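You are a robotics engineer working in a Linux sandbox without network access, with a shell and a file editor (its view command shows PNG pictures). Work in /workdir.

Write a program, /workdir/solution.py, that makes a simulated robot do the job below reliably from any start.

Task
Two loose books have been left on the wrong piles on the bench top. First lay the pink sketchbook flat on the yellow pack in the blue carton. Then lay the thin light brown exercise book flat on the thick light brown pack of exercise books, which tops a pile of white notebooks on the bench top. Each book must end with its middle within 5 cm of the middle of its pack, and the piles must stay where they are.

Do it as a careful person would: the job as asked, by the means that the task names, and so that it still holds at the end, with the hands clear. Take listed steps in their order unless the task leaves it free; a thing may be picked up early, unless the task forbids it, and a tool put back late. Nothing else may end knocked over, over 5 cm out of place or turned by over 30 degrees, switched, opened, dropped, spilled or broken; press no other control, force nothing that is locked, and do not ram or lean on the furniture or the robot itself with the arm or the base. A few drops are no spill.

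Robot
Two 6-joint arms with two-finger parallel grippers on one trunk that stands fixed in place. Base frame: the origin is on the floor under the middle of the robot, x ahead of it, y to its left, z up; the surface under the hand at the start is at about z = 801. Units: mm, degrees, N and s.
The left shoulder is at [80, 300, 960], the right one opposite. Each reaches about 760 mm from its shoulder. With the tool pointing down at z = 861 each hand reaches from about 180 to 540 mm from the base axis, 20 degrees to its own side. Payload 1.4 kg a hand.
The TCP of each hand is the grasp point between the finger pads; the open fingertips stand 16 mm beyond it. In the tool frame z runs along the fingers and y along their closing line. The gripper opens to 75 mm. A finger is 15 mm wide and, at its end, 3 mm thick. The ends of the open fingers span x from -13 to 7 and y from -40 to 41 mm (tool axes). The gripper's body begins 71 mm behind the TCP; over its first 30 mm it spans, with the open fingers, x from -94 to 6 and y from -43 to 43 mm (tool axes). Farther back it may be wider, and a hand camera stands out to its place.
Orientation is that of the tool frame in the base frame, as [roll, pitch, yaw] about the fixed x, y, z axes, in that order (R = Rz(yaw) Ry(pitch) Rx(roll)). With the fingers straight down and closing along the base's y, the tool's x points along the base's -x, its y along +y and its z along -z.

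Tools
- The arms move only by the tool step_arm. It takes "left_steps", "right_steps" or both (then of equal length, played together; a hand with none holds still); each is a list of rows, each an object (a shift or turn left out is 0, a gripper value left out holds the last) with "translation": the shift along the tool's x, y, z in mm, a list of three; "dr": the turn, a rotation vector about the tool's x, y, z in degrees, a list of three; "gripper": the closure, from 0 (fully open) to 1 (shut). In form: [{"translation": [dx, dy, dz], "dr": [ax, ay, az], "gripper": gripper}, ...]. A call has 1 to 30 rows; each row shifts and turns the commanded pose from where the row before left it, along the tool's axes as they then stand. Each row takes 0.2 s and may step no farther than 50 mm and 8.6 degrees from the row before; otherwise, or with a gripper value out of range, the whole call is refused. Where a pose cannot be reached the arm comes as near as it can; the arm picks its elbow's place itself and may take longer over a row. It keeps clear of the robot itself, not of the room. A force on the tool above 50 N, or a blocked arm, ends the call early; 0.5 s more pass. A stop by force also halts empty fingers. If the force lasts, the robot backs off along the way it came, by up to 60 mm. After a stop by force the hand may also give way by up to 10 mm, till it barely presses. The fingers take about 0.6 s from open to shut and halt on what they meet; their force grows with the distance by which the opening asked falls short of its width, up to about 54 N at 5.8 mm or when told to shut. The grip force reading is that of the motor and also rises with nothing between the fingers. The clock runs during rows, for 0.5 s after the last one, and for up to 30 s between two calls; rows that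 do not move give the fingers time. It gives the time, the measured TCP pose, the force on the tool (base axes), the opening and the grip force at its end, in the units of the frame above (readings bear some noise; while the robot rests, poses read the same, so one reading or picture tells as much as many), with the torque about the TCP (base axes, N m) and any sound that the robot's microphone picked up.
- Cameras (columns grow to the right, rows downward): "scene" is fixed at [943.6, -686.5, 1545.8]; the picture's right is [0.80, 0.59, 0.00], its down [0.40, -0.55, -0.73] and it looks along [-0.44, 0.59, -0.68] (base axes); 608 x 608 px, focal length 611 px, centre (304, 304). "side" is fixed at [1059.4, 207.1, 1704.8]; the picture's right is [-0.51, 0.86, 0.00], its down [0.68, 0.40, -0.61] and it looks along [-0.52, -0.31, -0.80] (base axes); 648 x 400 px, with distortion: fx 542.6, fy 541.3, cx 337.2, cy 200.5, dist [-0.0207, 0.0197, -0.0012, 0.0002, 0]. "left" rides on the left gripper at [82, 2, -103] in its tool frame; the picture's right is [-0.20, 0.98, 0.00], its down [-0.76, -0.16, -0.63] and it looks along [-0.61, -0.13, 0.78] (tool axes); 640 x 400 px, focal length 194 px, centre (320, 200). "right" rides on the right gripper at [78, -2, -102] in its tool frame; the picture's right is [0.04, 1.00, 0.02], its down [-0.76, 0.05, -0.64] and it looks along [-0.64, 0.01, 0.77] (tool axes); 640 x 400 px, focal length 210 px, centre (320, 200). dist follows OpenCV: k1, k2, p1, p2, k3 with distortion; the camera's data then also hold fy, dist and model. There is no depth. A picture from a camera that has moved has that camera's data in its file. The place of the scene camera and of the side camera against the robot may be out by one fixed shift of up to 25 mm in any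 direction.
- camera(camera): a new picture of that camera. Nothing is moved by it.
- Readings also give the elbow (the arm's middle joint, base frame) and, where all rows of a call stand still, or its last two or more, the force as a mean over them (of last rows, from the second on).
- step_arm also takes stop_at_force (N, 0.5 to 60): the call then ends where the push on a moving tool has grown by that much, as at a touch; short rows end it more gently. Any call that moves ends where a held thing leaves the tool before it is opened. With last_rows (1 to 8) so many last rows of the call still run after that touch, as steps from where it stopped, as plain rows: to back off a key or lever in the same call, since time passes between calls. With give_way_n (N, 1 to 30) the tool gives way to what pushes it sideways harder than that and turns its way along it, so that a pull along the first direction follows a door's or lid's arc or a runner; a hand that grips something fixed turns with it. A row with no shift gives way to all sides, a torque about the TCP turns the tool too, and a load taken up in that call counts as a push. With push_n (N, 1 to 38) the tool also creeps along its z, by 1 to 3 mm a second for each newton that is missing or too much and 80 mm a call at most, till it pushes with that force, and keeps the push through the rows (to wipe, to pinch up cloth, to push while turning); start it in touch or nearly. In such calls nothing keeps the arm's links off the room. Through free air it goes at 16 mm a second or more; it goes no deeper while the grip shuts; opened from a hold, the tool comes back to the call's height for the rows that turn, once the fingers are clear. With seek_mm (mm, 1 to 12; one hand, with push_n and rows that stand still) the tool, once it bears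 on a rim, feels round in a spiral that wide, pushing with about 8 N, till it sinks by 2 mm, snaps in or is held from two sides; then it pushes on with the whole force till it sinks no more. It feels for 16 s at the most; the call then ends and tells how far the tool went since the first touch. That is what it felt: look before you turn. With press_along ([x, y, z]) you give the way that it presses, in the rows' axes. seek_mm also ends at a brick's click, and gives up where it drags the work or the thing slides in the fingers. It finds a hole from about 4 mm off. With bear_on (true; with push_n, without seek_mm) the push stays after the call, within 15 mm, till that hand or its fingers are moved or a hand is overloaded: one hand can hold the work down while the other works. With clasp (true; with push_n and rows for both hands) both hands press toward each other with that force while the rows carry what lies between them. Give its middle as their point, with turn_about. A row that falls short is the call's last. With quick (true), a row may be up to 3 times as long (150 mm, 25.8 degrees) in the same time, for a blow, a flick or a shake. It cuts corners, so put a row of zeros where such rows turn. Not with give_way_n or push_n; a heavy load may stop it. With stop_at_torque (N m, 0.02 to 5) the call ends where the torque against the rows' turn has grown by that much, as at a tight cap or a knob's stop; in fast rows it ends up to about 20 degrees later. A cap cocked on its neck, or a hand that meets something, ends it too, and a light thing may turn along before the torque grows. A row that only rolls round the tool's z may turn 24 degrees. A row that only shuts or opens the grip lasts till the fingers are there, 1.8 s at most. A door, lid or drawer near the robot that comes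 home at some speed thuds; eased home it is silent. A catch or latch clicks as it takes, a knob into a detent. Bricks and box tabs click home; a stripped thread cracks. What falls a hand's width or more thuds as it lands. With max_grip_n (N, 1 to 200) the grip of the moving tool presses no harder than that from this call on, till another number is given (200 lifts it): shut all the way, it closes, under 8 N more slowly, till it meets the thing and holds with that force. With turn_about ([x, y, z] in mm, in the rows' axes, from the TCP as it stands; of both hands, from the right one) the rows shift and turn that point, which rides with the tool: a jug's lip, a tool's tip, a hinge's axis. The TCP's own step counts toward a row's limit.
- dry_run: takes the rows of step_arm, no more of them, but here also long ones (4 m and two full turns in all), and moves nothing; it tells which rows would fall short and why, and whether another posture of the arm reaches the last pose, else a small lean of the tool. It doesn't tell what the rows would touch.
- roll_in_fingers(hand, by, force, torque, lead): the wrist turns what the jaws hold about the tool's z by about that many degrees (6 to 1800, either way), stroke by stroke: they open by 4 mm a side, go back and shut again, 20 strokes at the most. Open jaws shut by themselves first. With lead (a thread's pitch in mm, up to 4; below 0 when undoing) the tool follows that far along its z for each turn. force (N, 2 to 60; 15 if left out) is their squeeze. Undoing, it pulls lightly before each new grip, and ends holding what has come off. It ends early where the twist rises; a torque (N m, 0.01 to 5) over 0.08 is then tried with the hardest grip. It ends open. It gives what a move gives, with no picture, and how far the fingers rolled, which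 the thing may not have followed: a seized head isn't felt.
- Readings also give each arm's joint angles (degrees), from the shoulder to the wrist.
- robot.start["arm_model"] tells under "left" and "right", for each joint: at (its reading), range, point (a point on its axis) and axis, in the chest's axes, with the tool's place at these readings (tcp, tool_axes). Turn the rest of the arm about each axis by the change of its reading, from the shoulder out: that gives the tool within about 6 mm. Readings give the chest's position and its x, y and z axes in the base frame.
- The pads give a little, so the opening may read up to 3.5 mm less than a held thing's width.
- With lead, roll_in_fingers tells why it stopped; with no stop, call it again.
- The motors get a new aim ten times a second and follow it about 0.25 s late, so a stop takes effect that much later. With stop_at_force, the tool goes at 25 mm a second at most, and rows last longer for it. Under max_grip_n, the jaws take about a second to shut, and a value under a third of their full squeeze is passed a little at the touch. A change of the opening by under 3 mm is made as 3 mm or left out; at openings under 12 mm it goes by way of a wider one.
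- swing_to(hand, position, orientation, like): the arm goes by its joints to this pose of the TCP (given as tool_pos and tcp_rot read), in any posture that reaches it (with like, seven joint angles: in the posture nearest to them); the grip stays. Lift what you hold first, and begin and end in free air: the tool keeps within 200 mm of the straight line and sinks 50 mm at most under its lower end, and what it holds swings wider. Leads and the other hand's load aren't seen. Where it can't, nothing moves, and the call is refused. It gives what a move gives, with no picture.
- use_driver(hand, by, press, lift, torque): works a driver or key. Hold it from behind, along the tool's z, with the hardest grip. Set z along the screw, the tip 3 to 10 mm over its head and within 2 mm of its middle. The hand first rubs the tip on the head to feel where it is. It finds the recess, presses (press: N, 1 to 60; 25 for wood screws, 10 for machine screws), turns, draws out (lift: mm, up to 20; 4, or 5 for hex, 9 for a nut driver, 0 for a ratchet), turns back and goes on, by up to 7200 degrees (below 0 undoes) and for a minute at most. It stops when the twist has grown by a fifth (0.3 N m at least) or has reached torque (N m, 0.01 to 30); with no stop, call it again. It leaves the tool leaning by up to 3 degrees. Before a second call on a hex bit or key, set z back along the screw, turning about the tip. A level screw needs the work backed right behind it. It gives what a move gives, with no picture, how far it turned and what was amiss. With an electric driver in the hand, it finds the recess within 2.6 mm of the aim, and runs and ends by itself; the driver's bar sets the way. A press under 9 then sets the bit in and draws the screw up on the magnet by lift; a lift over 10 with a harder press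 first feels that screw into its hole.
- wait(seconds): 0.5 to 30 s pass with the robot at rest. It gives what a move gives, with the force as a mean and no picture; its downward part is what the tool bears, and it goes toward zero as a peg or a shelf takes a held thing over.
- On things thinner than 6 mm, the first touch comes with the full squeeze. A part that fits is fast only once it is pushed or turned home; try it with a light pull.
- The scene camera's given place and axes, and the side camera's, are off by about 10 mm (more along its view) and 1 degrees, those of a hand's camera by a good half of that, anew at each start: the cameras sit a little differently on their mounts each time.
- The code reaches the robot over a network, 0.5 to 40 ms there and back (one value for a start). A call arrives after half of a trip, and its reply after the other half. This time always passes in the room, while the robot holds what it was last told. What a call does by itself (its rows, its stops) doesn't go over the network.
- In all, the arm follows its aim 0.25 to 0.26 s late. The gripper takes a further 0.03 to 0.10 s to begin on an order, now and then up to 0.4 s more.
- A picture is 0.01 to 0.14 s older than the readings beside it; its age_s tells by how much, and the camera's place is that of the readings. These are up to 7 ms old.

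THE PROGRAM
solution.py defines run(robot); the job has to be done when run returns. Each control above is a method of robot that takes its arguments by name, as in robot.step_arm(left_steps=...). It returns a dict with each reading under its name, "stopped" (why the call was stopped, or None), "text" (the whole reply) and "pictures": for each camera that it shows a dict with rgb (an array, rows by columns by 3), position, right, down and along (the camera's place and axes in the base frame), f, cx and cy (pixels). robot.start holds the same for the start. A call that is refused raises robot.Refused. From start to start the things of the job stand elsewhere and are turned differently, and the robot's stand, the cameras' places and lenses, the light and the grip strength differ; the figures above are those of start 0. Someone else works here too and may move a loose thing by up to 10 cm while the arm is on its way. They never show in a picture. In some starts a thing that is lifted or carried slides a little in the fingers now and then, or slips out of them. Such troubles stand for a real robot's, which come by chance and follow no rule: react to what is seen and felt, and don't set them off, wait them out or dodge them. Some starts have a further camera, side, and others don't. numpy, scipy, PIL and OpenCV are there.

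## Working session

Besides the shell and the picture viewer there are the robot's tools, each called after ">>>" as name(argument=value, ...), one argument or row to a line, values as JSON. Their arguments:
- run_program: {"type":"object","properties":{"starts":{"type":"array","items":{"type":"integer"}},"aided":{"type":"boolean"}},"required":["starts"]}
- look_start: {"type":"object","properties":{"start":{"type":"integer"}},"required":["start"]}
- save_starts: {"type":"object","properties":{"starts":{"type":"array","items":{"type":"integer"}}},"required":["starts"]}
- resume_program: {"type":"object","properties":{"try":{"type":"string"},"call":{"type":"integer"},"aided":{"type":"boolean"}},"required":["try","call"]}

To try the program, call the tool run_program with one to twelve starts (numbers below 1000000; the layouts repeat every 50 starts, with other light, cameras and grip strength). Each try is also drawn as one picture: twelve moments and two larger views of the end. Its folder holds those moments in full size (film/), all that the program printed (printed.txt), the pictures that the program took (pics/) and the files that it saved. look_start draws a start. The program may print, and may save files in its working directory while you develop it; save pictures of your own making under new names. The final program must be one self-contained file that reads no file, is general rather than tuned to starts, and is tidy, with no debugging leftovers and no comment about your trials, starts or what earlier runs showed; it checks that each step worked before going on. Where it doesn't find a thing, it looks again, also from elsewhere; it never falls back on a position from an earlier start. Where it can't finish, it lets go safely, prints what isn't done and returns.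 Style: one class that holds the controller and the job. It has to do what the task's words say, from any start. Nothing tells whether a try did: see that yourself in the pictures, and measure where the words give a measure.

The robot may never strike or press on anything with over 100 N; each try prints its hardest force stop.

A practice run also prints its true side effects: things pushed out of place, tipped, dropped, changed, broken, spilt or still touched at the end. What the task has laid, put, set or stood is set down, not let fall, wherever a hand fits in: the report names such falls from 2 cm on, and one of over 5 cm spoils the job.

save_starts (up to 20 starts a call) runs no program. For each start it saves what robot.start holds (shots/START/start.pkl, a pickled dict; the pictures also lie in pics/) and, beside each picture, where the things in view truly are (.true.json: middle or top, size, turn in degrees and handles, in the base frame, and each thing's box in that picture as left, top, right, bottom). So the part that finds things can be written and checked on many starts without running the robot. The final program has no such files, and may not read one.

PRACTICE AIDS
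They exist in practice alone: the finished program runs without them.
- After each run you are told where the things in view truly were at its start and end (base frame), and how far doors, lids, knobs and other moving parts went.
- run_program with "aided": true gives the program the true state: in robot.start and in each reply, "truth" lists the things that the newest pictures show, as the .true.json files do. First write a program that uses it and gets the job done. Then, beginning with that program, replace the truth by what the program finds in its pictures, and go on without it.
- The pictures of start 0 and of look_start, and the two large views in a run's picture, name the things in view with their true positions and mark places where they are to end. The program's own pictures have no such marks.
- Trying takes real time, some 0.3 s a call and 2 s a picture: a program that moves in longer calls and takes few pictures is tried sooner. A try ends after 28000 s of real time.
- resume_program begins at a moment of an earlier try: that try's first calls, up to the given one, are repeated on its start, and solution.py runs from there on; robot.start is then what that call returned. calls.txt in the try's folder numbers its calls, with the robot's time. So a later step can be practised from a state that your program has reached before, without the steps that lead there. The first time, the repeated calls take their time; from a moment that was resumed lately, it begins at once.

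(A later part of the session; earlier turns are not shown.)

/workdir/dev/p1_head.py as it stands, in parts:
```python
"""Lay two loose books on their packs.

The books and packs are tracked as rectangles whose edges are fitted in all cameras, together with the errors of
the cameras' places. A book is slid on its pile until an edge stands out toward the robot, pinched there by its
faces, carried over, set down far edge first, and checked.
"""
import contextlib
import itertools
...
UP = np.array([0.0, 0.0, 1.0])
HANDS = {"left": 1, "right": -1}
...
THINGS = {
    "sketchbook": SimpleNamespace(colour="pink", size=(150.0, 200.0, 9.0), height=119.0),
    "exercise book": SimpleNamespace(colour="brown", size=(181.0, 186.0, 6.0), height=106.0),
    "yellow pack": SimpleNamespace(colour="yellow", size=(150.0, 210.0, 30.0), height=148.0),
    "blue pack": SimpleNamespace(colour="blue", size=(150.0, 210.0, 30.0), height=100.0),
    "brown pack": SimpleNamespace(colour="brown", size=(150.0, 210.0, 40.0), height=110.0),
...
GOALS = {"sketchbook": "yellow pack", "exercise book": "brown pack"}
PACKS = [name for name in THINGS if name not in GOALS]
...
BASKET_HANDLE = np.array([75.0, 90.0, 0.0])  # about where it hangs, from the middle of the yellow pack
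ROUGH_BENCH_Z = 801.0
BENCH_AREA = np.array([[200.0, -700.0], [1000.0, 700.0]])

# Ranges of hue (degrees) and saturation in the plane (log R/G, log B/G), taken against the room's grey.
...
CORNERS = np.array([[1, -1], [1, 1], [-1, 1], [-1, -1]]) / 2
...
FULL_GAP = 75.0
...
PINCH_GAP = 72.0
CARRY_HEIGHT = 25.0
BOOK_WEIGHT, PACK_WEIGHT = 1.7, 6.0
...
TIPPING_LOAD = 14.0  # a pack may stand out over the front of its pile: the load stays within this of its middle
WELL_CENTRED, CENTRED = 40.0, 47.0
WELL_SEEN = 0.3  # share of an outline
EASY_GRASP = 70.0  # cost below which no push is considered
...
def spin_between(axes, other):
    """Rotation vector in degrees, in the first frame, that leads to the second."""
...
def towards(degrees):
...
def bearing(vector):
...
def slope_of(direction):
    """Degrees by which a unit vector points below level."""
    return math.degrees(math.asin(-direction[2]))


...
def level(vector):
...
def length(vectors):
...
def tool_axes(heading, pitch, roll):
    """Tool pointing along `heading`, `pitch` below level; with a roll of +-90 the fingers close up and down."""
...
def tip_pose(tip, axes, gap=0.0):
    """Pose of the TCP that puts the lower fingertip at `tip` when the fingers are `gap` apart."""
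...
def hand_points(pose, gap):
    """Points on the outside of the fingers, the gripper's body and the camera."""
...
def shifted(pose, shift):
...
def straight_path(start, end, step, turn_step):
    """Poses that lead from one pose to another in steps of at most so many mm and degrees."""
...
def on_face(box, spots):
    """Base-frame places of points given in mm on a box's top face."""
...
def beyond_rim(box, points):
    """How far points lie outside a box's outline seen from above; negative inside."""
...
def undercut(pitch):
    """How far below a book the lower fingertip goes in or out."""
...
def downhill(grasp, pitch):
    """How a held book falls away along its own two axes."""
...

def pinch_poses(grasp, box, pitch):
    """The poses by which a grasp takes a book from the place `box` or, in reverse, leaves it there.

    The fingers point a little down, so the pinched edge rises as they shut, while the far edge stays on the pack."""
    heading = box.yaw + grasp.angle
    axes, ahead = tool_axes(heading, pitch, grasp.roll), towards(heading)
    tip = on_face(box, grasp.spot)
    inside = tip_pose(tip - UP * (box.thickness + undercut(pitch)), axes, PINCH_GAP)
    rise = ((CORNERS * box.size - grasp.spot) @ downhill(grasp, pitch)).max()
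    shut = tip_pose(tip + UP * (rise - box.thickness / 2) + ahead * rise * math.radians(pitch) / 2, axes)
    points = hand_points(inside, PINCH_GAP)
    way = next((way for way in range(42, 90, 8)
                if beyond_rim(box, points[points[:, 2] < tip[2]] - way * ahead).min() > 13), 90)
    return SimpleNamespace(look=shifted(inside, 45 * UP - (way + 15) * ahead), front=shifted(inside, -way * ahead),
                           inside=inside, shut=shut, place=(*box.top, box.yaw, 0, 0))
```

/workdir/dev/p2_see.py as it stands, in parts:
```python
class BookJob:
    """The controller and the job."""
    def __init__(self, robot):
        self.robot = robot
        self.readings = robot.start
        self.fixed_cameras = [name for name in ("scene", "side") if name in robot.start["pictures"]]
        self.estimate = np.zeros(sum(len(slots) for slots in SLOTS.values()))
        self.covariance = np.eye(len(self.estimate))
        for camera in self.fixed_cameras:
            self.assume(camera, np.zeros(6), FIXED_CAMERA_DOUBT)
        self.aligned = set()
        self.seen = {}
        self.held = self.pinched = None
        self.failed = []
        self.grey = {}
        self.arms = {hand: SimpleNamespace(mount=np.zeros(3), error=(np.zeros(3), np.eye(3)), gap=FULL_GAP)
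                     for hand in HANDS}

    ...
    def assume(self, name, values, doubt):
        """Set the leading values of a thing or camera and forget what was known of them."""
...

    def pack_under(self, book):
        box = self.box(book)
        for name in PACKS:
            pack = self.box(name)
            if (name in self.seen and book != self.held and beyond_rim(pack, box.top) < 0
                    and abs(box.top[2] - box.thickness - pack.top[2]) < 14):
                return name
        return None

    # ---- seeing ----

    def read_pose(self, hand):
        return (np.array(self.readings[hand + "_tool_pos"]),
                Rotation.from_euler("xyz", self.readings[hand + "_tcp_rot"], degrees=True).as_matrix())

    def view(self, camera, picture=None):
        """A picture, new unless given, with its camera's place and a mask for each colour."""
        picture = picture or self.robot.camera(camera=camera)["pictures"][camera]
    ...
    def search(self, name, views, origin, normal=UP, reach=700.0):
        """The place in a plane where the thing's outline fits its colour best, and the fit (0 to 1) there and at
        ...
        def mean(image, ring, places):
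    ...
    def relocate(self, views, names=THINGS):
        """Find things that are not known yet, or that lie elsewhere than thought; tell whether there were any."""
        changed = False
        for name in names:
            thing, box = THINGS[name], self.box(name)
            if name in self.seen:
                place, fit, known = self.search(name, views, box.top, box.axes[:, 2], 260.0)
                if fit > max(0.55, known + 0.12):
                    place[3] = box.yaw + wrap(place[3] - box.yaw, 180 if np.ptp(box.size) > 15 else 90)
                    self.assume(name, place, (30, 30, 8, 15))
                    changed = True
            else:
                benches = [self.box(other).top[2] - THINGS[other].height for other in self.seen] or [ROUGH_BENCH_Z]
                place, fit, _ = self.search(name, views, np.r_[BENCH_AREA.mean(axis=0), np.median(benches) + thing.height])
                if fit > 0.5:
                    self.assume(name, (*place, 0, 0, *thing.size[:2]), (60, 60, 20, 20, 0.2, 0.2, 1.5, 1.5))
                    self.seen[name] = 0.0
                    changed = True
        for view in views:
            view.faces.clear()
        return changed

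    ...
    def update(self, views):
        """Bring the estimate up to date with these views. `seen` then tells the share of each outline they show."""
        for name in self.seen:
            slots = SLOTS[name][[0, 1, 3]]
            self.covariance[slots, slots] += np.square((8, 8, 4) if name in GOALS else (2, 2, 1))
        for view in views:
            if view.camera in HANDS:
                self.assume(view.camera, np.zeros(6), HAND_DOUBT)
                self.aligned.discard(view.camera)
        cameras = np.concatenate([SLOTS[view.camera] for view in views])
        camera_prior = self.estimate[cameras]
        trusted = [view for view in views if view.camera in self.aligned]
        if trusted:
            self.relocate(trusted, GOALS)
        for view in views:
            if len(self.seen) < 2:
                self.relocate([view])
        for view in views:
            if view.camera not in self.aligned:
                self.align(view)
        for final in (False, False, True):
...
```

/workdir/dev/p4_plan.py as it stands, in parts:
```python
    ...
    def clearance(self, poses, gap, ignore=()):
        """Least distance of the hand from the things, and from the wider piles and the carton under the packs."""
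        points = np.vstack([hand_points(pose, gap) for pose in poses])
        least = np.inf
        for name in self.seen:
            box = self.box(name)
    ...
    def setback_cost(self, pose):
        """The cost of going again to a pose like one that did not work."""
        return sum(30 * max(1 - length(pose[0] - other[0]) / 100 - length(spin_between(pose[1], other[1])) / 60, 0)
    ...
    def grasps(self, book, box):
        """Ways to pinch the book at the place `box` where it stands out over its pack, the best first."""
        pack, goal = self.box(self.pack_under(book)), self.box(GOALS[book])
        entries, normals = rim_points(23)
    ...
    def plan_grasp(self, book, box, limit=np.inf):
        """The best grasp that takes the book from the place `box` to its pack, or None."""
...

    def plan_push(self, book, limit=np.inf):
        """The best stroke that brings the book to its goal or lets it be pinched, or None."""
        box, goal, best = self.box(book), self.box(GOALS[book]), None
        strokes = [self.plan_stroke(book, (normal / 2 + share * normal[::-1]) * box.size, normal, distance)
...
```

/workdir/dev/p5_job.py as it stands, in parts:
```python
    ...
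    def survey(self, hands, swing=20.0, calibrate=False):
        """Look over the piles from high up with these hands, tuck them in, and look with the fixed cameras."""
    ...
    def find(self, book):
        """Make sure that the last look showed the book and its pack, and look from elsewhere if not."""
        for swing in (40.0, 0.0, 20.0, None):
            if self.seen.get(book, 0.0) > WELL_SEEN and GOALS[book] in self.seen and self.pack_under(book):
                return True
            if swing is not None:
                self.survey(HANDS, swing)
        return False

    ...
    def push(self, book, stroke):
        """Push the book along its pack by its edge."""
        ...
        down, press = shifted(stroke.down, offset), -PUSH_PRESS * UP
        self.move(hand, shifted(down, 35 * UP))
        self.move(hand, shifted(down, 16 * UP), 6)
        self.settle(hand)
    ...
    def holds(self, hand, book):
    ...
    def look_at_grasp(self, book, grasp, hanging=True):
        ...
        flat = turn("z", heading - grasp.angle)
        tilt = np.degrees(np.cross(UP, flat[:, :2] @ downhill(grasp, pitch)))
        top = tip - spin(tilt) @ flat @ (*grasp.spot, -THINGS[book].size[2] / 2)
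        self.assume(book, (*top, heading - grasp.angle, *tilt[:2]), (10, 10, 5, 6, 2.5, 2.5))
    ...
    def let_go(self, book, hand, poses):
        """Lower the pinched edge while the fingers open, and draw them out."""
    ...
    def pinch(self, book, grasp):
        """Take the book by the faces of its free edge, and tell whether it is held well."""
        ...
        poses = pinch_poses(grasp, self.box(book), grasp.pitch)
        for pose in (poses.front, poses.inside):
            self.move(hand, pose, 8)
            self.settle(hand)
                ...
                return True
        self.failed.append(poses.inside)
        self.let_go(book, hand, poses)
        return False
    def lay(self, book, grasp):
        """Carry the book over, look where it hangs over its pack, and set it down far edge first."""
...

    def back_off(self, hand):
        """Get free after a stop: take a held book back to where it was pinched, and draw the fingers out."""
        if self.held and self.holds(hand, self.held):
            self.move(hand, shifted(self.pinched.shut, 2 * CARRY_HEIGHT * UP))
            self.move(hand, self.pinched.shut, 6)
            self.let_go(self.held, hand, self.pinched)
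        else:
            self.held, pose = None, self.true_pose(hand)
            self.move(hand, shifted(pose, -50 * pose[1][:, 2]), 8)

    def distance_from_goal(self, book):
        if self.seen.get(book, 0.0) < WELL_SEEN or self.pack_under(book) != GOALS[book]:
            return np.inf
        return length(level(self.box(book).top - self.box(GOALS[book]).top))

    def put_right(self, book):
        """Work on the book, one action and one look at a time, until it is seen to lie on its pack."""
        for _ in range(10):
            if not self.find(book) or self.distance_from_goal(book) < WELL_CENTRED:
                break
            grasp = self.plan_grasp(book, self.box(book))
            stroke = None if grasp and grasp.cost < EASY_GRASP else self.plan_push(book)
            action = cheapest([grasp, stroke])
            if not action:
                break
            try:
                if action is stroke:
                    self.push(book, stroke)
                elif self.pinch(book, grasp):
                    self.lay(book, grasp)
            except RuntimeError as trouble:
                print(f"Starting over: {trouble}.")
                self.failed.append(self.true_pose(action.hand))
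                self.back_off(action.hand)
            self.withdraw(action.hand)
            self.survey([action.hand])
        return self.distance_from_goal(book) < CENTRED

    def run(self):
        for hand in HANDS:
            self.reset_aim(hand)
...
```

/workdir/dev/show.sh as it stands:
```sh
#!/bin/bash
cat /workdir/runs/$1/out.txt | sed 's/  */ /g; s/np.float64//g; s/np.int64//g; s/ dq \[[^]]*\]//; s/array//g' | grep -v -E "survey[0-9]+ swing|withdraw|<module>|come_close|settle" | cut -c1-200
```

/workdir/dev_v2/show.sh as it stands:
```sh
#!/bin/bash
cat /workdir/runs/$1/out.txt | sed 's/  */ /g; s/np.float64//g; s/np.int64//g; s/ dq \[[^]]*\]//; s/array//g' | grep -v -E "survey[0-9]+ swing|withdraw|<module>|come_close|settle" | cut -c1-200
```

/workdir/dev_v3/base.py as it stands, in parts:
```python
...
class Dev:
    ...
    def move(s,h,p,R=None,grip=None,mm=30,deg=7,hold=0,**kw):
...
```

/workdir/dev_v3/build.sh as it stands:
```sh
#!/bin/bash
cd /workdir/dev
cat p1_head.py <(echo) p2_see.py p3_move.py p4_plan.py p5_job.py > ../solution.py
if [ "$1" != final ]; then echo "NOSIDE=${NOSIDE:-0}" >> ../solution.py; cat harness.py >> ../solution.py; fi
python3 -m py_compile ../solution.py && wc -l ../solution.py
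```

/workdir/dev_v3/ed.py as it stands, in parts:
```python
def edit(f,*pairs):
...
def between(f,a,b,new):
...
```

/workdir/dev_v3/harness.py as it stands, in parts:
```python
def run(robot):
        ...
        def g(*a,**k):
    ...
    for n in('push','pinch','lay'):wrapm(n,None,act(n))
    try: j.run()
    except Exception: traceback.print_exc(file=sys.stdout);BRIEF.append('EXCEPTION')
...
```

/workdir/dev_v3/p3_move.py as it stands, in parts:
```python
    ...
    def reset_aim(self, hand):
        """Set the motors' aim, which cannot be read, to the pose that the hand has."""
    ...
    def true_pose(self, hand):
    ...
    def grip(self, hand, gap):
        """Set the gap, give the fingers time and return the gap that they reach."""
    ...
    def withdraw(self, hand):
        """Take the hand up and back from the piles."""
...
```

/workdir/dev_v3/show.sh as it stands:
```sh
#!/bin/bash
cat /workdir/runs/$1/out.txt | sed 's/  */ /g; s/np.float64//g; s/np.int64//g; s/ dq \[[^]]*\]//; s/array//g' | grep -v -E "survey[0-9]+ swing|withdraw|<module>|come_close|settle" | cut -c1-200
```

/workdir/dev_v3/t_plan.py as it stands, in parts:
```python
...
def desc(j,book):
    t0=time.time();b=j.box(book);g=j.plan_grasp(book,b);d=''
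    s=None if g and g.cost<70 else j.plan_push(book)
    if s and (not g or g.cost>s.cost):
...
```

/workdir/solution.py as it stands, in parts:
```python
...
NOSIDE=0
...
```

```bash
cd /workdir/dev && python3 - <<'EOF'
from ed import *
between('p1_head.py','"""Lay two','import contextlib','''"""Lay two loose books on their packs.

The books and packs are tracked as rectangles whose edges are fitted in all cameras, together with the errors of
the cameras' places. A book is pinched by its faces where it stands out over its pile; if the hands cannot get at
such a place, it is first pushed along by its edge. It is then carried over, set down far edge first, and checked.
"""
''')
between('p1_head.py','def pinch_poses',None,'''def pinch_poses(grasp, box, pitch):
    """The poses by which a grasp takes a book from the place `box` or, in reverse, leaves it there.

    The fingers point a little down, so the pinched edge rises as they shut, while the far edge stays on the pack."""
    axes = box.axes @ tool_axes(grasp.angle, pitch, grasp.roll)
    tip, ahead, up = on_face(box, grasp.spot), box.axes @ towards(grasp.angle), box.axes[:, 2]
    inside = tip_pose(tip - up * (box.thickness + undercut(pitch)), axes, PINCH_GAP)
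    rise = ((CORNERS * box.size - grasp.spot) @ downhill(grasp, pitch)).max()
    shut = tip_pose(tip + up * (rise - box.thickness / 2) + ahead * rise * math.radians(pitch) / 2, axes)
    points = hand_points(inside, PINCH_GAP)
    low = points[(points - tip) @ up < 0]
    way = next((way for way in range(42, 90, 8) if beyond_rim(box, low - way * ahead).min() > 13), 90)
    return SimpleNamespace(look=shifted(inside, 45 * UP - (way + 15) * ahead), front=shifted(inside, -way * ahead),
                           inside=inside, shut=shut, place=(*box.top, box.yaw, *np.degrees(np.cross(UP, up))[:2]))
''')
edit('p1_head.py','WELL_CENTRED, CENTRED = 40.0, 47.0','WELL_CENTRED, CENTRED = 42.0, 48.0',
'ROUGH_BENCH_Z = 801.0\n','ROUGH_BENCH_Z = 801.0\nSTRAY_HEIGHTS = range(10, 161, 15)  # over the bench, where a lost book is looked for\n')
between('p2_see.py','    def pack_under','    # ---- seeing','''    def bench_z(self):
        return np.median([self.box(name).top[2] - THINGS[name].height for name in PACKS if name in self.seen]
                         or [ROUGH_BENCH_Z])

    def nearest_pack(self, box):
        return min((name for name in PACKS if name in self.seen), default=None,
                   key=lambda name: beyond_rim(self.box(name), box.top))

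    def pack_under(self, book):
        """The pack on which the book lies flat, or None."""
        box = self.box(book)
        name = self.nearest_pack(box)
        if not name or book == self.held or slope_of(-box.axes[:, 2]) < 85:
            return None
        pack = self.box(name)
        return name if beyond_rim(pack, box.top) < 0 and abs(box.top[2] - box.thickness - pack.top[2]) < 14 else None

''')
edit('p1_head.py','return math.degrees(math.asin(-direction[2]))','return bearing((math.hypot(*direction[:2]), -direction[2]))','by which a unit vector points','by which a direction points')
between('p2_see.py','                benches = [','                    self.seen[name] = 0.0','''                heights, tilt = (STRAY_HEIGHTS, 10) if name in GOALS and self.aligned else ([thing.height], 0.2)
                origins = [np.r_[BENCH_AREA.mean(axis=0), self.bench_z() + height] for height in heights]
                place, fit, _ = max((self.search(name, views, origin) for origin in origins), key=lambda found: found[1])
                if fit > 0.5:
                    self.assume(name, (*place, 0, 0, *thing.size[:2]), (60, 60, 20, 20, tilt, tilt, 1.5, 1.5))
''')
edit('p2_see.py','self.relocate(trusted, GOALS)','self.relocate(trusted, [book for book in GOALS if book in self.seen])','self.failed = []','self.tried = []')
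edit('p4_plan.py','self.failed','self.tried','to a pose like one that did not work','to a pose like one that was tried before',
'        least = np.inf\n        for name in self.seen','        least = points[:, 2].min() - self.bench_z()\n        for name in self.seen',
'Least distance of the hand from the things, and from the wider piles and the carton under the packs.','Least distance of the hand from the bench, the things, and the wider piles and carton under the packs.',
'pack, goal = self.box(self.pack_under(book)), self','pack, goal = self.box(self.nearest_pack(box)), self',
'''        box, goal, best = self''','''        if not self.pack_under(book):
            return None
        box, goal, best = self''')
edit('p5_job.py',' and GOALS[book] in self.seen and self.pack_under(book):',' and GOALS[book] in self.seen:',
'''            if swing is not None:
''','''            if swing is not None:
                self.seen.pop(book, None)
''',
'''        tilt = np.degrees(np.cross(UP, flat[:, :2] @ downhill(grasp, pitch)))
''','''        tilt = (spin_between(np.eye(3), pose[1] @ tool_axes(heading, 0, grasp.roll).T)
                + np.degrees(np.cross(UP, flat[:, :2] @ grasp.droop)))
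''',
'        self.failed.append(poses.inside)\n','',
'''        for pose in (poses.front, poses.inside):
''','''        self.tried.append(poses.inside)
        for pose in (poses.front, poses.inside):
''',
'''        self.move(hand, shifted(down, 35 * UP))
''','''        self.tried.append(down)
        self.move(hand, shifted(down, 35 * UP))
''')
between('p5_job.py','    def back_off',None,'''    def back_off(self, hand):
        """Take a held book back to where it was pinched; else draw the fingers out and forget a book that fell."""
        if self.held and self.holds(hand, self.held):
            pose, back = self.true_pose(hand), self.pinched.shut
            height = max(pose[0][2], back[0][2]) + CARRY_HEIGHT
            for position, axes in (pose, back):
                self.move(hand, (level(position) + height * UP, axes), force=BOOK_WEIGHT * UP)
            self.move(hand, back, 6)
            self.let_go(self.held, hand, self.pinched)
        else:
            self.seen.pop(self.held, None)
            self.held, pose = None, self.true_pose(hand)
            self.grip(hand, min(self.readings[hand + "_finger_gap"] + 10, FULL_GAP))
            self.move(hand, shifted(pose, -50 * pose[1][:, 2]), 8, force=np.zeros(3))

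    def get_free(self, hand):
        """Back off after trouble, a second time if the first is cut short."""
        try:
            self.back_off(hand)
        except RuntimeError:
            self.back_off(hand)

    def distance_from_goal(self, book):
        if self.seen.get(book, 0.0) < WELL_SEEN or self.pack_under(book) != GOALS[book]:
            return np.inf
        return length(level(self.box(book).top - self.box(GOALS[book]).top))

    def put_right(self, book):
        """Work on the book, one action and one look at a time, until it is seen to lie on its pack."""
        self.tried = []
        for _ in range(8):
            if not self.find(book) or self.distance_from_goal(book) < WELL_CENTRED:
                break
            grasp = self.plan_grasp(book, self.box(book))
            limit = grasp.cost if grasp else np.inf
            stroke = self.plan_push(book, limit) if limit > EASY_GRASP else None
            if not (stroke or grasp):
                print(f"The hands cannot get at the {book}.")
                break
            hand = (stroke or grasp).hand
            try:
                if stroke:
                    self.push(book, stroke)
                elif self.pinch(book, grasp):
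                    self.lay(book, grasp)
            except RuntimeError as trouble:
                print(f"Starting over: {trouble}.")
                self.get_free(hand)
            self.withdraw(hand)
            self.survey([hand])
        return self.distance_from_goal(book) < CENTRED

    def run(self):
        """Lay the books in their order, go over both once more, and report what is not done."""
        try:
            for hand in HANDS:
                self.reset_aim(hand)
                (x, y, z), axes = self.read_pose(hand)
                self.move(hand, (np.array([min(x - 10, 300), y, max(z, 1000)]), axes), 30)
            self.survey(HANDS, calibrate=True)
            for book in 2 * list(GOALS):
                if not self.put_right(book):
                    break
        except (RuntimeError, self.robot.Refused) as trouble:
            print(f"Giving up: {trouble}.")
        for book, pack in GOALS.items():
            if self.distance_from_goal(book) >= CENTRED:
                print(f"Not done: the {book} does not lie flat on the middle of the {pack}.")


def run(robot):
    BookJob(robot).run()
''')
edit('p4_plan.py','def plan_push(self, book, limit=np.inf):','def plan_push(self, book, limit):')
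edit('harness.py','    try: j.run()','''    rng=np.random.default_rng(int(robot.start['pictures']['scene']['rgb'].sum()))
    if MODE=='drop':
        todo={list(GOALS)[rng.integers(2)]:rng.random()};lay=j.lay
        def lay2(book,grasp):
            if book in todo:
                f=todo.pop(book);h=grasp.hand;p=grasp.lay;BRIEF.append(f'DROP{f:.1f}')
                j.move(h,p.lift,10,force=BOOK_WEIGHT*UP);P=straight_path(p.lift,p.over,5,1);j.move(h,P[int(f*len(P))])
                j.grip(h,45);j.move(h,shifted(j.true_pose(h),-40*j.true_pose(h)[1][:,2]));j.grip(h,0);raise RuntimeError('test drop')
            return lay(book,grasp)
        j.lay=lay2
    if MODE=='wide':
        ps,pg_=j.plan_stroke,j.plan_grasp
        j.plan_stroke=lambda b,s,n,d:ps(b,s,n,d) if BRIEF or (d>70 and (j.box(b).axes[:,:2]@n)@(j.box(b).top-j.box('brown pack').top)>20) else None
        j.plan_grasp=lambda b,box,*a:pg_(b,box,*a) if a or BRIEF else None
    try: j.run()''')
edit('build.sh','echo "NOSIDE=${NOSIDE:-0}"','echo "NOSIDE=${NOSIDE:-0};MODE=\'$MODE\'"')
edit('t_plan.py','j.plan_push(book)','j.plan_push(book,g.cost if g else np.inf)')
EOF
python3 t_plan.py 0 18 27; NOSIDE=1 MODE=wide ./build.sh
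```

```text
0 [ 696 -133] oh117 64 l+ [ 51 -79] hd6 lv69 p10 lay-44/12 o9 (10brow)(14yell) 1s | 48 r+ [  0 -69] hd0 lv-0 p10 lay10/6 o21 (10blue)(14brow) 0s
18 [708  16] oh91 [94>75 l -100/95 sk0 p32 r0] 46 r+ [54 79] hd20 lv-42 p10 lay50/12 o0 (11exer)(16yell) 5s | 50 r+ [  0 -69] hd-7 lv-0 p10 lay-7/6 o20 (9blue)(14brow) 0s
27 [622 137] oh6 [-1>73 l -94/40 sk0 p36 r7] 59 r+ [-56  79] hd33 lv-10 p10 lay53/6 o5 (6brow)(14yell) 6s | [105>95 r -97/25 sk0 p36 r-2] 59 r+ [ 69 -19] hd51 lv-18 p10 lay51/12 o25 (13note)(14brow) 3s
1183 ../solution.py
```

>>> run_program(
  starts=[118,108,117,111,109,137],
  aided=true,
)

```text
start 118: the program ran to its end; ended at 121 s after 73 calls; force stops 0; side effects: none; picture: runs/019_start118/film.png
truly, at the start (base frame, mm): sketchbook middle [707.0, 62.0, 918.0], turned 170.0 degrees; small notebook pack of five middle [663.0, 306.0, 936.0], turned -95.0 degrees; exercise book middle [655.0, -245.0, 906.0], turned -97.0 degrees; exercise book pack of six middle [708.0, 16.0, 893.0], turned 170.0 degrees; display carton middle [654.0, 303.0, 854.0], turned -97.0 degrees; small notebook pack of five middle [655.0, 305.0, 826.0], turned 83.0 degrees; small notebook pack of five middle [663.0, 306.0, 902.0], turned -96.0 degrees; small notebook pack of five middle [665.0, 306.0, 864.0], turned -95.0 degrees; small notebook pack of five middle [699.0, -251.0, 888.0], turned -97.0 degrees; rubber stamp middle [604.0, -527.0, 842.0], turned -148.0 degrees; notebook pack of five middle [719.0, -253.0, 856.0], turned -97.0 degrees; notebook pack of five middle [719.0, -253.0, 821.0], turned -97.0 degrees; marker pen middle [789.0, -461.0, 812.0], turned -50.0 degrees; bench basket pull handle middle [754.0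, 488.0, 1029.0], turned to -0.0 degrees (shut 0.0, open 140.0); notebook pack of five middle [743.0, 32.0, 856.0], turned -8.0 degrees; notebook pack of five middle [743.0, 32.0, 821.0], turned -8.0 degrees
truly, at the end (base frame, mm): sketchbook middle [667.0, 305.0, 955.0], turned -163.0 degrees; small notebook pack of five middle [663.0, 306.0, 936.0], turned -95.0 degrees; exercise book middle [692.0, 25.0, 916.0], turned -96.0 degrees; exercise book pack of six middle [708.0, 16.0, 893.0], turned 170.0 degrees
truly, parts that move: bench basket pull handle turns from 0 (shut) to 140 (open) degrees: -0 at the start, -0 to -0 on the way, -0 at the end; bench basket front left wheel turns from 0 (shut) to 360 (open) degrees: 0 at the start, 0 to 0 on the way, 0 at the end; bench basket front handle turns from 0 (shut) to 92 (open) degrees: -0 at the start, -0 to -0 on the way, -0 at the end
push:sk pinch:sk lay:sk pinch:ex lay:ex [8, 17]

start 108: the program ran to its end; ended at 136 s after 80 calls; force stops 0; side effects: none; picture: runs/019_start108/film.png
truly, at the start (base frame, mm): sketchbook middle [663.0, -34.0, 910.0], turned -179.0 degrees; small notebook pack of five middle [539.0, 196.0, 928.0], turned -84.0 degrees; exercise book middle [637.0, -339.0, 898.0], turned -88.0 degrees; exercise book pack of six middle [673.0, -78.0, 885.0], turned -179.0 degrees; small notebook pack of five middle [539.0, 196.0, 894.0], turned -86.0 degrees; small notebook pack of five middle [542.0, 196.0, 856.0], turned -85.0 degrees; small notebook pack of five middle [542.0, 204.0, 818.0], turned 93.0 degrees; display carton middle [556.0, 204.0, 847.0], turned -88.0 degrees; small notebook pack of five middle [682.0, -338.0, 880.0], turned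 -88.0 degrees; notebook pack of five middle [702.0, -337.0, 848.0], turned -88.0 degrees; notebook pack of five middle [702.0, -337.0, 813.0], turned -88.0 degrees; bench basket pull handle middle [627.0, 401.0, 1021.0], turned to -0.0 degrees (shut 0.0, open 140.0); notebook pack of five middle [694.0, -57.0, 848.0], turned 2.0 degrees; notebook pack of five middle [694.0, -57.0, 813.0], turned 2.0 degrees; rubber stamp middle [638.0, -608.0, 834.0], turned -70.0 degrees; bench basket front left wheel middle [736.0, 256.0, 826.0], turned to 0.0 degrees (shut 0.0, open 360.0)
truly, at the end (base frame, mm): sketchbook middle [539.0, 193.0, 947.0], turned -133.0 degrees; small notebook pack of five middle [539.0, 196.0, 928.0], turned -84.0 degrees; exercise book middle [650.0, -78.0, 908.0], turned -88.0 degrees; exercise book pack of six middle [673.0, -78.0, 885.0], turned -179.0 degrees
truly, parts that move: bench basket pull handle turns from 0 (shut) to 140 (open) degrees: -0 at the start, -0 to -0 on the way, -0 at the end; bench basket front left wheel turns from 0 (shut) to 360 (open) degrees: 0 at the start, 0 to 0 on the way, 0 at the end; bench basket front handle turns from 0 (shut) to 92 (open) degrees: -0 at the start, -0 to -0 on the way, -0 at the end; scanner power switch turns from -9 (shut) to 9 (open) degrees: 9 at the start, 9 to 9 on the way, 9 at the end
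push:sk pinch:sk lay:sk pinch:ex lay:ex [3, 21]

start 117: the program ran to its end; ended at 126 s after 71 calls; force stops 0; side effects: none; picture: runs/019_start117/film.png
truly, at the start (base frame, mm): sketchbook middle [646.0, 3.0, 917.0], turned 14.0 degrees; small notebook pack of five middle [546.0, 300.0, 935.0], turned -96.0 degrees; exercise book middle [606.0, -245.0, 905.0], turned -90.0 degrees; exercise book pack of six middle [627.0, 45.0, 893.0], turned 14.0 degrees; small notebook pack of five middle [546.0, 300.0, 901.0], turned -97.0 degrees; display carton middle [543.0, 300.0, 854.0], turned -90.0 degrees; small notebook pack of five middle [549.0, 300.0, 863.0], turned -96.0 degrees; small notebook pack of five middle [548.0, 305.0, 825.0], turned 84.0 degrees; small notebook pack of five middle [651.0, -245.0, 888.0], turned -90.0 degrees; notebook pack of five middle [671.0, -245.0, 855.0], turned -90.0 degrees; notebook pack of five middle [671.0, -245.0, 820.0], turned -90.0 degrees; rubber stamp middle [620.0, -497.0, 842.0], turned -112.0 degrees; bench basket pull handle middle [621.0, 495.0, 1028.0], turned to -0.0 degrees (shut 0.0, open 140.0); bench basket front left wheel middle [725.0, 347.0, 834.0], turned to 0.0 degrees (shut 0.0, open 360.0); notebook pack of five middle [669.0, 47.0, 820.0], turned 4.0 degrees; notebook pack of five middle [672.0, 43.0, 855.0], turned 5.0 degrees
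truly, at the end (base frame, mm): sketchbook middle [512.0, 301.0, 955.0], turned 37.0 degrees; small notebook pack of five middle [546.0, 301.0, 935.0], turned -95.0 degrees; exercise book middle [604.0, 42.0, 915.0], turned -80.0 degrees; exercise book pack of six middle [629.0, 44.0, 893.0], turned 13.0 degrees; small notebook pack of five middle [546.0, 301.0, 901.0], turned -97.0 degrees; small notebook pack of five middle [549.0, 300.0, 863.0], turned -96.0 degrees; bench basket pull handle middle [621.0, 495.0, 1028.0], turned to -0.0 degrees (shut 0.0, open 140.0)
truly, parts that move: bench basket pull handle turns from 0 (shut) to 140 (open) degrees: -0 at the start, -0 to -0 on the way, -0 at the end; bench basket front left wheel turns from 0 (shut) to 360 (open) degrees: 0 at the start, 0 to 0 on the way, 0 at the end; bench basket front handle turns from 0 (shut) to 92 (open) degrees: -0 at the start, -0 to -0 on the way, -0 at the end
push:sk pinch:sk lay:sk pinch:ex lay:ex [33, 25]

start 111: the program ran to its end; ended at 122 s after 74 calls; force stops 0; side effects: none; picture: runs/019_start111/film.png
truly, at the start (base frame, mm): sketchbook middle [656.0, -29.0, 910.0], turned 153.0 degrees; small notebook pack of five middle [556.0, 210.0, 929.0], turned 80.0 degrees; exercise book middle [613.0, -332.0, 899.0], turned -92.0 degrees; exercise book pack of six middle [643.0, -73.0, 886.0], turned 153.0 degrees; small notebook pack of five middle [553.0, 211.0, 857.0], turned 80.0 degrees; small notebook pack of five middle [658.0, -334.0, 881.0], turned -92.0 degrees; small notebook pack of five middle [556.0, 210.0, 895.0], turned 79.0 degrees; display carton middle [571.0, 215.0, 850.0], turned -92.0 degrees; notebook pack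 of five middle [678.0, -335.0, 848.0], turned -92.0 degrees; small notebook pack of five middle [570.0, 202.0, 819.0], turned -96.0 degrees; notebook pack of five middle [678.0, -335.0, 813.0], turned -92.0 degrees; notebook pack of five middle [684.0, -63.0, 848.0], turned -4.0 degrees; notebook pack of five middle [684.0, -63.0, 813.0], turned -4.0 degrees; bench basket pull handle middle [657.0, 407.0, 1022.0], turned to -0.0 degrees (shut 0.0, open 140.0); rubber stamp middle [587.0, -659.0, 835.0], turned -94.0 degrees; marker pen middle [718.0, -597.0, 805.0], turned -97.0 degrees
truly, at the end (base frame, mm): sketchbook middle [558.0, 207.0, 948.0], turned -163.0 degrees; small notebook pack of five middle [556.0, 210.0, 929.0], turned 80.0 degrees; exercise book middle [624.0, -62.0, 909.0], turned -102.0 degrees; exercise book pack of six middle [643.0, -74.0, 886.0], turned 153.0 degrees
truly, parts that move: bench basket pull handle turns from 0 (shut) to 140 (open) degrees: -0 at the start, -0 to -0 on the way, -0 at the end; bench basket front handle turns from 0 (shut) to 92 (open) degrees: -0 at the start, -0 to -0 on the way, -0 at the end; bench basket front left wheel turns from 0 (shut) to 360 (open) degrees: 0 at the start, 0 to 0 on the way, 0 at the end
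push:sk pinch:sk lay:sk pinch:ex lay:ex [5, 21]

start 109: the program ran to its end; ended at 147 s after 90 calls; force stops 0; side effects: none; picture: runs/019_start109/film.png
truly, at the start (base frame, mm): sketchbook middle [650.0, -9.0, 917.0], turned 45.0 degrees; small notebook pack of five middle [507.0, 270.0, 936.0], turned -92.0 degrees; exercise book middle [611.0, -274.0, 906.0], turned -87.0 degrees; exercise book pack of six middle [612.0, 17.0, 893.0], turned 45.0 degrees; small notebook pack of five middle [507.0, 270.0, 902.0], turned -93.0 degrees; small notebook pack of five middle [510.0, 270.0, 864.0], turned -92.0 degrees; small notebook pack of five middle [512.0, 273.0, 826.0], turned 85.0 degrees; display carton middle [519.0, 267.0, 857.0], turned -87.0 degrees; small notebook pack of five middle [656.0, -272.0, 888.0], turned -87.0 degrees; notebook pack of five middle [676.0, -271.0, 855.0], turned -87.0 degrees; notebook pack of five middle [676.0, -271.0, 820.0], turned -87.0 degrees; rubber stamp middle [613.0, -602.0, 842.0], turned -115.0 degrees; bench basket pull handle middle [587.0, 466.0, 1028.0], turned to -0.0 degrees (shut 0.0, open 140.0); bench basket front left wheel middle [698.0, 323.0, 834.0], turned to 0.0 degrees (shut 0.0, open 360.0); notebook pack of five middle [660.0, 16.0, 855.0], turned -5.0 degrees; notebook pack of five middle [663.0, 11.0, 820.0], turned -4.0 degrees
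truly, at the end (base frame, mm): sketchbook middle [478.0, 272.0, 955.0], turned 55.0 degrees; small notebook pack of five middle [507.0, 270.0, 936.0], turned -92.0 degrees; exercise book middle [600.0, 12.0, 916.0], turned -67.0 degrees; exercise book pack of six middle [612.0, 16.0, 893.0], turned 45.0 degrees; small notebook pack of five middle [507.0, 270.0, 902.0], turned -93.0 degrees; bench basket pull handle middle [587.0, 466.0, 1028.0], turned to -0.0 degrees (shut 0.0, open 140.0); small notebook pack of five middle [510.0, 270.0, 864.0], turned -92.0 degrees
truly, parts that move: bench basket pull handle turns from 0 (shut) to 140 (open) degrees: -0 at the start, -0 to -0 on the way, -0 at the end; bench basket front left wheel turns from 0 (shut) to 360 (open) degrees: 0 at the start, 0 to 0 on the way, 0 at the end; bench basket front handle turns from 0 (shut) to 92 (open) degrees: -0 at the start, -0 to -0 on the way, -0 at the end
push:sk push:sk pinch:sk lay:sk pinch:ex lay:ex [26, 11]

start 137: the program ran to its end; ended at 15 s after 11 calls; force stops 0; side effects: none; picture: runs/019_start137/film.png
truly, at the start (base frame, mm): sketchbook middle [699.0, 114.0, 917.0], turned 136.0 degrees; small notebook pack of five middle [582.0, 367.0, 936.0], turned -89.0 degrees; exercise book middle [665.0, -192.0, 906.0], turned -89.0 degrees; exercise book pack of six middle [674.0, 76.0, 893.0], turned 136.0 degrees; small notebook pack of five middle [582.0, 367.0, 902.0], turned -90.0 degrees; small notebook pack of five middle [585.0, 366.0, 864.0], turned -89.0 degrees; display carton middle [587.0, 352.0, 857.0], turned -89.0 degrees; rubber stamp middle [690.0, -446.0, 842.0], turned -125.0 degrees; small notebook pack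 of five middle [710.0, -191.0, 888.0], turned -89.0 degrees; notebook pack of five middle [730.0, -190.0, 855.0], turned -89.0 degrees; notebook pack of five middle [730.0, -190.0, 820.0], turned -89.0 degrees
truly, at the end (base frame, mm): sketchbook middle [699.0, 114.0, 917.0], turned 136.0 degrees; small notebook pack of five middle [582.0, 367.0, 936.0], turned -89.0 degrees; exercise book middle [665.0, -192.0, 906.0], turned -89.0 degrees; exercise book pack of six middle [674.0, 76.0, 893.0], turned 136.0 degrees
truly, parts that move: bench basket pull handle turns from 0 (shut) to 140 (open) degrees: -0 at the start, -0 to -0 on the way, -0 at the end
[None, None]
```

```bash
cd /workdir/dev && tail -4 ../runs/019_start137/out.txt | cut -c1-200; for d in ../runs/019_*; do echo $(basename $d); grep -E "ACT push|UPDATE" $d/out.txt | sed 's/np.float64//g; s/array//g; s/  */ /g; s/\[.scene[^]]*\]//; s/UPDATE [0-9]*//; s/ \[[^]]*\]$//' | awk 'NR<=4 || NR==8 || NR==13'; done; ./show.sh 019_start109 | sed -n 8,20p
```

```text
UPDATE 13 ['scene', 'left', 'right'] sk[ 1 -1 -2  0]1.0 ex[ 2 -2 -4  0]1.0 ye[-2 -1 -4  1]0.9 bl[-127  372    5    1]0.3 br[ 1 -4 -3  0]0.3 [-2.3 -2.1  1.2  0.2 -0.6  1.8]
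The hands cannot get at the sketchbook.
Not done: the sketchbook does not lie flat on the middle of the yellow pack.
Not done: the exercise book does not lie flat on the middle of the brown pack.
019_start108
  sk[2 1 8 0]1.0 ex[3 0 7 0]1.0 ye[-1 -1 6 0]0.9 bl[2 1 7 0]0.3 br[0 1 8 0]0.3
ACT push sketchbook ('right', ([ 1.7, -88. , 0. ]), ([656.3, 46.6, 932. ]), 9, 28, ([ 666.6, -108.2, 922.4]), 1)
  sk[-1 5 13 1]0.9 ex[ 3 4 12 0]1.0 ye[-4 3 12 1]0.5 bl[ 2 6 12 1]0.3 br[-2 6 13 1]0.3
  sk[ 1 5 13 1]1.0 ex[ 3 4 12 0]1.0 ye[-4 3 12 0]0.9 bl[ 2 5 11 1]0.3 br[-4 2 13 0]0.4
  sk[-3 2 20 0]0.9 ex[ 0 4 14 0]0.9 ye[-7 3 13 0]0.9 bl[-1 5 14 1]0.3 br[-7 2 15 -1]0.2
  sk[-5 5 16 0]1.0 ex[-4 0 21 1]0.9 ye[-7 2 15 0]0.4 bl[-4 4 15 0]0.3 br[-7 3 16 0]0.9
019_start109
  sk[ 2 -6 -3 -1]1.0 ex[-2 -5 -3 0]1.0 ye[ 3 -5 -4 0]0.9 bl[-3 -5 -4 0]0.3 br[ 2 -8 -4 -1]0.4
ACT push sketchbook ('right', ([-75.2, 77.5, -0. ]), ([705.8, -72.3, 929.1]), 28, 32, ([586. , 53.2, 918.6]), 44)
  sk[ 3 -5 -4 -1]1.0 ex[ 0 -5 -5 0]0.9 ye[ 3 -4 -6 0]0.9 bl[-1 -5 -5 0]0.1 br[ 2 -6 -5 -1]0.3
  sk[ 3 -5 -4 -1]1.0 ex[-1 -5 -5 0]1.0 ye[ 3 -4 -6 0]0.9 bl[-2 -5 -5 0]0.3 br[ 3 -6 -5 -1]0.3
  sk[ 3 -4 -3 0]1.0 ex[ 0 -3 -3 0]0.9 ye[ 1 -3 -3 0]0.9 bl[-2 -2 -3 0]0.3 br[ 2 -4 -3 -1]0.5
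  sk[ 4 -1 -2 0]1.0 ex[ 0 -4 -3 0]1.0 ye[ 1 -2 -4 0]0.5 bl[ 0 -3 -3 0]0.3 br[ 1 -3 -4 0]0.9
019_start111
  sk[ 3 1 3 -1]1.0 ex[ 3 2 1 -1]1.0 ye[4 1 3 1]0.9 bl[0 1 1 0]0.3 br[ 1 -1 2 -1]0.3
ACT push sketchbook ('left', ([-50.3, -95.6, 0.1]), ([678.7, 48.5, 928.2]), -4, 32, ([ 625.1, -114.5, 917.9]), 158)
  sk[ 3 -2 3 -1]0.9 ex[ 2 0 2 -1]1.0 ye[4 1 2 1]0.8 bl[-1 -2 2 0]0.3 br[ 1 -4 2 -1]0.3
  sk[ 3 -1 2 -1]1.0 ex[ 2 0 1 -1]1.0 ye[5 0 1 1]0.9 bl[ 0 -2 1 0]0.3 br[ 1 -4 1 -1]0.5
  sk[ 2 -3 6 0]0.9 ex[ 0 0 3 -1]0.9 ye[5 0 3 0]0.9 bl[-2 -2 3 0]0.3 br[-1 -4 3 -1]0.1
  sk[ 5 0 4 -1]1.0 ex[-2 -1 6 -1]0.9 ye[4 0 3 0]0.4 bl[-2 -2 4 0]0.3 br[-1 -4 4 -1]0.8
019_start117
  sk[ 5 -2 -3 0]1.0 ex[ 7 -3 -4 0]1.0 ye[ 0 -2 -3 1]0.9 bl[ 6 -4 -5 1]0.4 br[ 3 -3 -4 0]0.3
ACT push sketchbook ('right', ([-26.3, 104.7, 0. ]), ([682.6, -75.5, 928.7]), 14, 32, ([618.9, 88.1, 918.3]), 20)
  sk[ 7 -4 -7 0]0.8 ex[ 8 -5 -7 0]0.8 ye[ 2 -3 -7 1]0.9 bl[ 8 -6 -9 0]0.4 br[ 5 -5 -8 0]0.3
  sk[ 7 -3 -8 1]1.0 ex[ 8 -6 -8 0]1.0 ye[ 2 -3 -8 1]0.9 bl[ 7 -7 -10 0]0.4 br[ 5 -4 -9 0]0.5
  sk[-1 -1 -6 1]0.9 ex[ 6 -5 -5 0]1.0 ye[-3 -2 -6 2]0.4 bl[ 6 -5 -7 1]0.4 br[ 2 -3 -6 1]0.9
  sk[ 0 -1 -6 0]1.0 ex[ 8 -1 -1 1]0.8 ye[-1 -1 -6 2]0.4 bl[10 -4 -7 1]0.9 br[ 4 -1 -7 1]0.5
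019_start118
  sk[ 6 -3 -3 -1]1.0 ex[ 1 -5 -2 -1]1.0 ye[ 6 -2 -4 -1]0.9 bl[ 0 -5 -3 0]0.3 br[ 2 -6 -3 -1]0.3
ACT push sketchbook ('left', ([ -20. , -106.1, 0.1]), ([716.5, 141.2, 929.4]), -11, 28, ([695.4, -34.7, 919.9]), 169)
  sk[ 6 -1 -5 -1]0.8 ex[ 2 -3 -5 0]0.9 ye[ 7 1 -7 0]0.7 bl[ 1 -3 -5 0]0.3 br[ 3 -4 -6 0]0.3
  sk[ 5 -1 -7 -1]1.0 ex[ 2 -3 -6 0]1.0 ye[ 6 1 -8 0]0.9 bl[ 1 -3 -6 0]0.3 br[ 3 -3 -7 0]0.3
  sk[ 7 1 -5 -1]1.0 ex[ 3 -1 -8 0]0.9 ye[ 6 2 -9 0]0.1 bl[ 3 -1 -8 0]0.3 br[ 2 -2 -8 0]0.8
  sk[ 8 2 -6 -1]1.0 ex[ 3 -1 -4 -1]0.7 ye[ 4 0 -6 0]0.4 bl[-1 -2 -6 0]1.0 br[ 0 1 -7 -1]0.3
019_start137
  sk[ 1 -1 -2 0]1.0 ex[ 2 -2 -4 0]1.0 ye[-2 -1 -4 1]0.9 bl[-127 372 5 1]0.3 br[ 1 -4 -3 0]0.3
 #14 reach_out742 swing737 r tip [ 678. -82.4 1010.5] err [-0.2 4.8 7.1] gap 66.0
UPDATE 19 ['scene', 'right'] sk[ 3 -5 -4 -1]1.0 ex[ 0 -5 -5 0]0.9 ye[ 3 -4 -6 0]0.9 bl[-1 -5 -5 0]0.1 br[ 2 -6 -5 -1]0.3 [-0.6 -1.3 2.7 0.9 -1.8 0.4]
 #20 push965 move708 r tip [707.9 -69.2 927.7] err [ -5.6 -2.6 -26.3] gap 66.0
 #21 push966 move708 r tip [717.8 -65.7 926.4] err [ -1.1 -0.8 -11. ] gap 66.0
Starting over: the right hand rests on something.
 #27 back_off1051 grip713 r tip [722.4 -63.7 926.2] err [ 3.4 1.1 -11.6] gap 74.9
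 #28 back_off1052 move708 r tip [680.8 -83.8 948.4] err [-1.3 0.5 -4.9] gap 74.9
UPDATE 35 ['scene', 'right'] sk[ 3 -5 -4 -1]1.0 ex[-1 -5 -5 0]1.0 ye[ 3 -4 -6 0]0.9 bl[-2 -5 -5 0]0.3 br[ 3 -6 -5 -1]0.3 [ 0.3 0.2 0.3 1.5 -2.1 -0.2]
ACT push sketchbook ('left', ([-38. , -37. , 0.1]), ([652.5, 62.8, 928.4]), -22, 36, ([636. , -42.5, 917.3]), 51)
 #36 reach_out742 swing737 l tip [ 626.1 68.8 1008.7] err [ 1.1 -5. 6.9] gap 69.0
UPDATE 41 ['scene', 'left'] sk[ 1 -2 -1 -1]0.9 ex[-2 -1 -2 -1]0.9 ye[ 1 -2 -2 0]0.9 bl[ -3 -13 -2 -2]0.2 br[ 1 -4 -2 -1]0.3 [ 0.2 1.6 -4.9 3.5 0.4 -3.4]
 #42 push965 move708 l tip [663.5 58.5 963.4] err [-1. -1.3 3.2] gap 69.0
 #43 push966 move708 l tip [662.7 59.4 938.7] err [-1.7 -0.5 -2.3] gap 69.0
```

```bash
cd /workdir/dev && grep -E "#(14|15|2[0-8]) " ../runs/019_start109/out.txt | sed 's/  */ /g'; python3 - <<'EOF'
import pickle,numpy as np,cv2
L=pickle.load(open('/workdir/runs/019_start109/log.pkl','rb'))
for i in (15,20,21,22,26,28):
    r=L[i][2];print(i,r['clock'],len(L[i][1]['right_steps']),r['right_joint angles'],r['right_ft_force'],r['right_ft_torque'],r['text'][-120:].split('\n')[-1])
L=pickle.load(open('/workdir/runs/019_start137/log.pkl','rb'))
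P=[r['pictures'][kw['camera']]['rgb'] for k,kw,r in L if k=='camera']
im=np.zeros((800,1250,3),'uint8');im[:400,:640]=P[0];im[400:,:640]=P[1];im[:608,640:1248]=P[2];cv2.imwrite('m.png',im[...,::-1])
EOF
```

```text
 #14 reach_out742 swing737 r tip [ 678. -82.4 1010.5] err [-0.2 4.8 7.1] dq [ 0.4 -0.4 -0.2 -0.5 0.1 -0.3] gap 66.0
 #15 come_close950 grip713 r tip [ 678.1 -83.2 1010.5] err [-0.1 4. 7.1] dq [ 0.3 -0.5 -0.1 -0.5 0.1 -0.3] gap 66.0
 #20 push965 move708 r tip [707.9 -69.2 927.7] err [ -5.6 -2.6 -26.3] dq [-0.1 -1.6 7.2 -2.2 0.1 0.3] gap 66.0
 #21 push966 move708 r tip [717.8 -65.7 926.4] err [ -1.1 -0.8 -11. ] dq [-0.1 0.9 0. 0.3 -0. 0.4] gap 66.0
 #22 push967 settle727 r tip [719.5 -64.2 927.8] err [ 0.6 0.6 -9.8] dq [ 0. -0.5 3. -2. 0.1 0.1] gap 66.0
 #23 push967 settle727 r tip [716.4 -65.1 927.1] err [ -2.5 -0.2 -10.3] dq [ 0. -0.5 2.4 -0.6 0. 0.4] gap 66.0
 #24 push967 settle727 r tip [716.9 -64.4 927.2] err [ -2. 0.4 -10.3] dq [ 0. -1.6 4.9 -2.2 0.1 0.2] gap 66.0
 #25 push967 settle727 r tip [719.2 -64.3 926.5] err [ 0.3 0.5 -11.1] dq [ 0. -1.3 4.9 -2.9 0.1 0.1] gap 66.0
 #26 push967 settle727 r tip [719.2 -64.3 926.5] err [ 0.3 0.5 -11.1] dq [ 0. -1.3 4.9 -2.9 0.1 0.1] gap 66.0
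 #27 back_off1051 grip713 r tip [722.4 -63.7 926.2] err [ 3.4 1.1 -11.6] dq [-0. -2.3 7.7 -5.8 0.1 -0.1] gap 74.9
 #28 back_off1052 move708 r tip [680.8 -83.8 948.4] err [-1.3 0.5 -4.9] dq [ 0.1 -0.1 1.1 -0.7 0. -0.6] gap 74.9
15 22.7 3 [16.7, 45.9, 0.0, 50.1, 25.5, 79.9, -2.0] [-0.6, 0.4, 1.0] [0.0, 0.04, -0.01] chest axes: [[1.0, 0.0, 0.0], [0.0, 1.0, 0.0], [0.0, 0.0, 1.0]]
20 24.6 5 [17.5, 69.1, 0.0, 21.4, 37.4, 81.5, -0.9] [-8.3, -3.2, 1.0] [0.11, -0.07, -0.05] chest axes: [[1.0, 0.0, 0.0], [0.0, 1.0, 0.0], [0.0, 0.0, 1.0]]
21 25.7 3 [17.5, 72.2, 0.0, 17.0, 36.4, 81.5, -0.7] [-3.1, -0.8, 2.7] [0.03, 0.01, 0.0] chest axes: [[1.0, 0.0, 0.0], [0.0, 1.0, 0.0], [0.0, 0.0, 1.0]]
22 26.6 2 [17.6, 72.0, 0.0, 17.6, 35.4, 81.5, -1.0] [0.8, 0.3, 1.2] [0.05, 0.04, 0.0] chest axes: [[1.0, 0.0, 0.0], [0.0, 1.0, 0.0], [0.0, 0.0, 1.0]]
26 30.3 2 [17.6, 71.3, 0.0, 19.1, 34.6, 81.5, -1.0] [0.2, -0.6, 4.8] [0.1, 0.02, -0.01] chest axes: [[1.0, 0.0, 0.0001], [0.0, 1.0, 0.0], [-0.0001, 0.0, 1.0]]
28 33.6 7 [16.8, 49.8, 0.0, 55.0, 20.5, 80.7, -2.1] [13.8, 5.1, 2.2] [-0.06, 0.13, -0.06] chest axes: [[1.0, 0.0, 0.0], [0.0, 1.0, 0.0], [0.0, 0.0, 1.0]]
```

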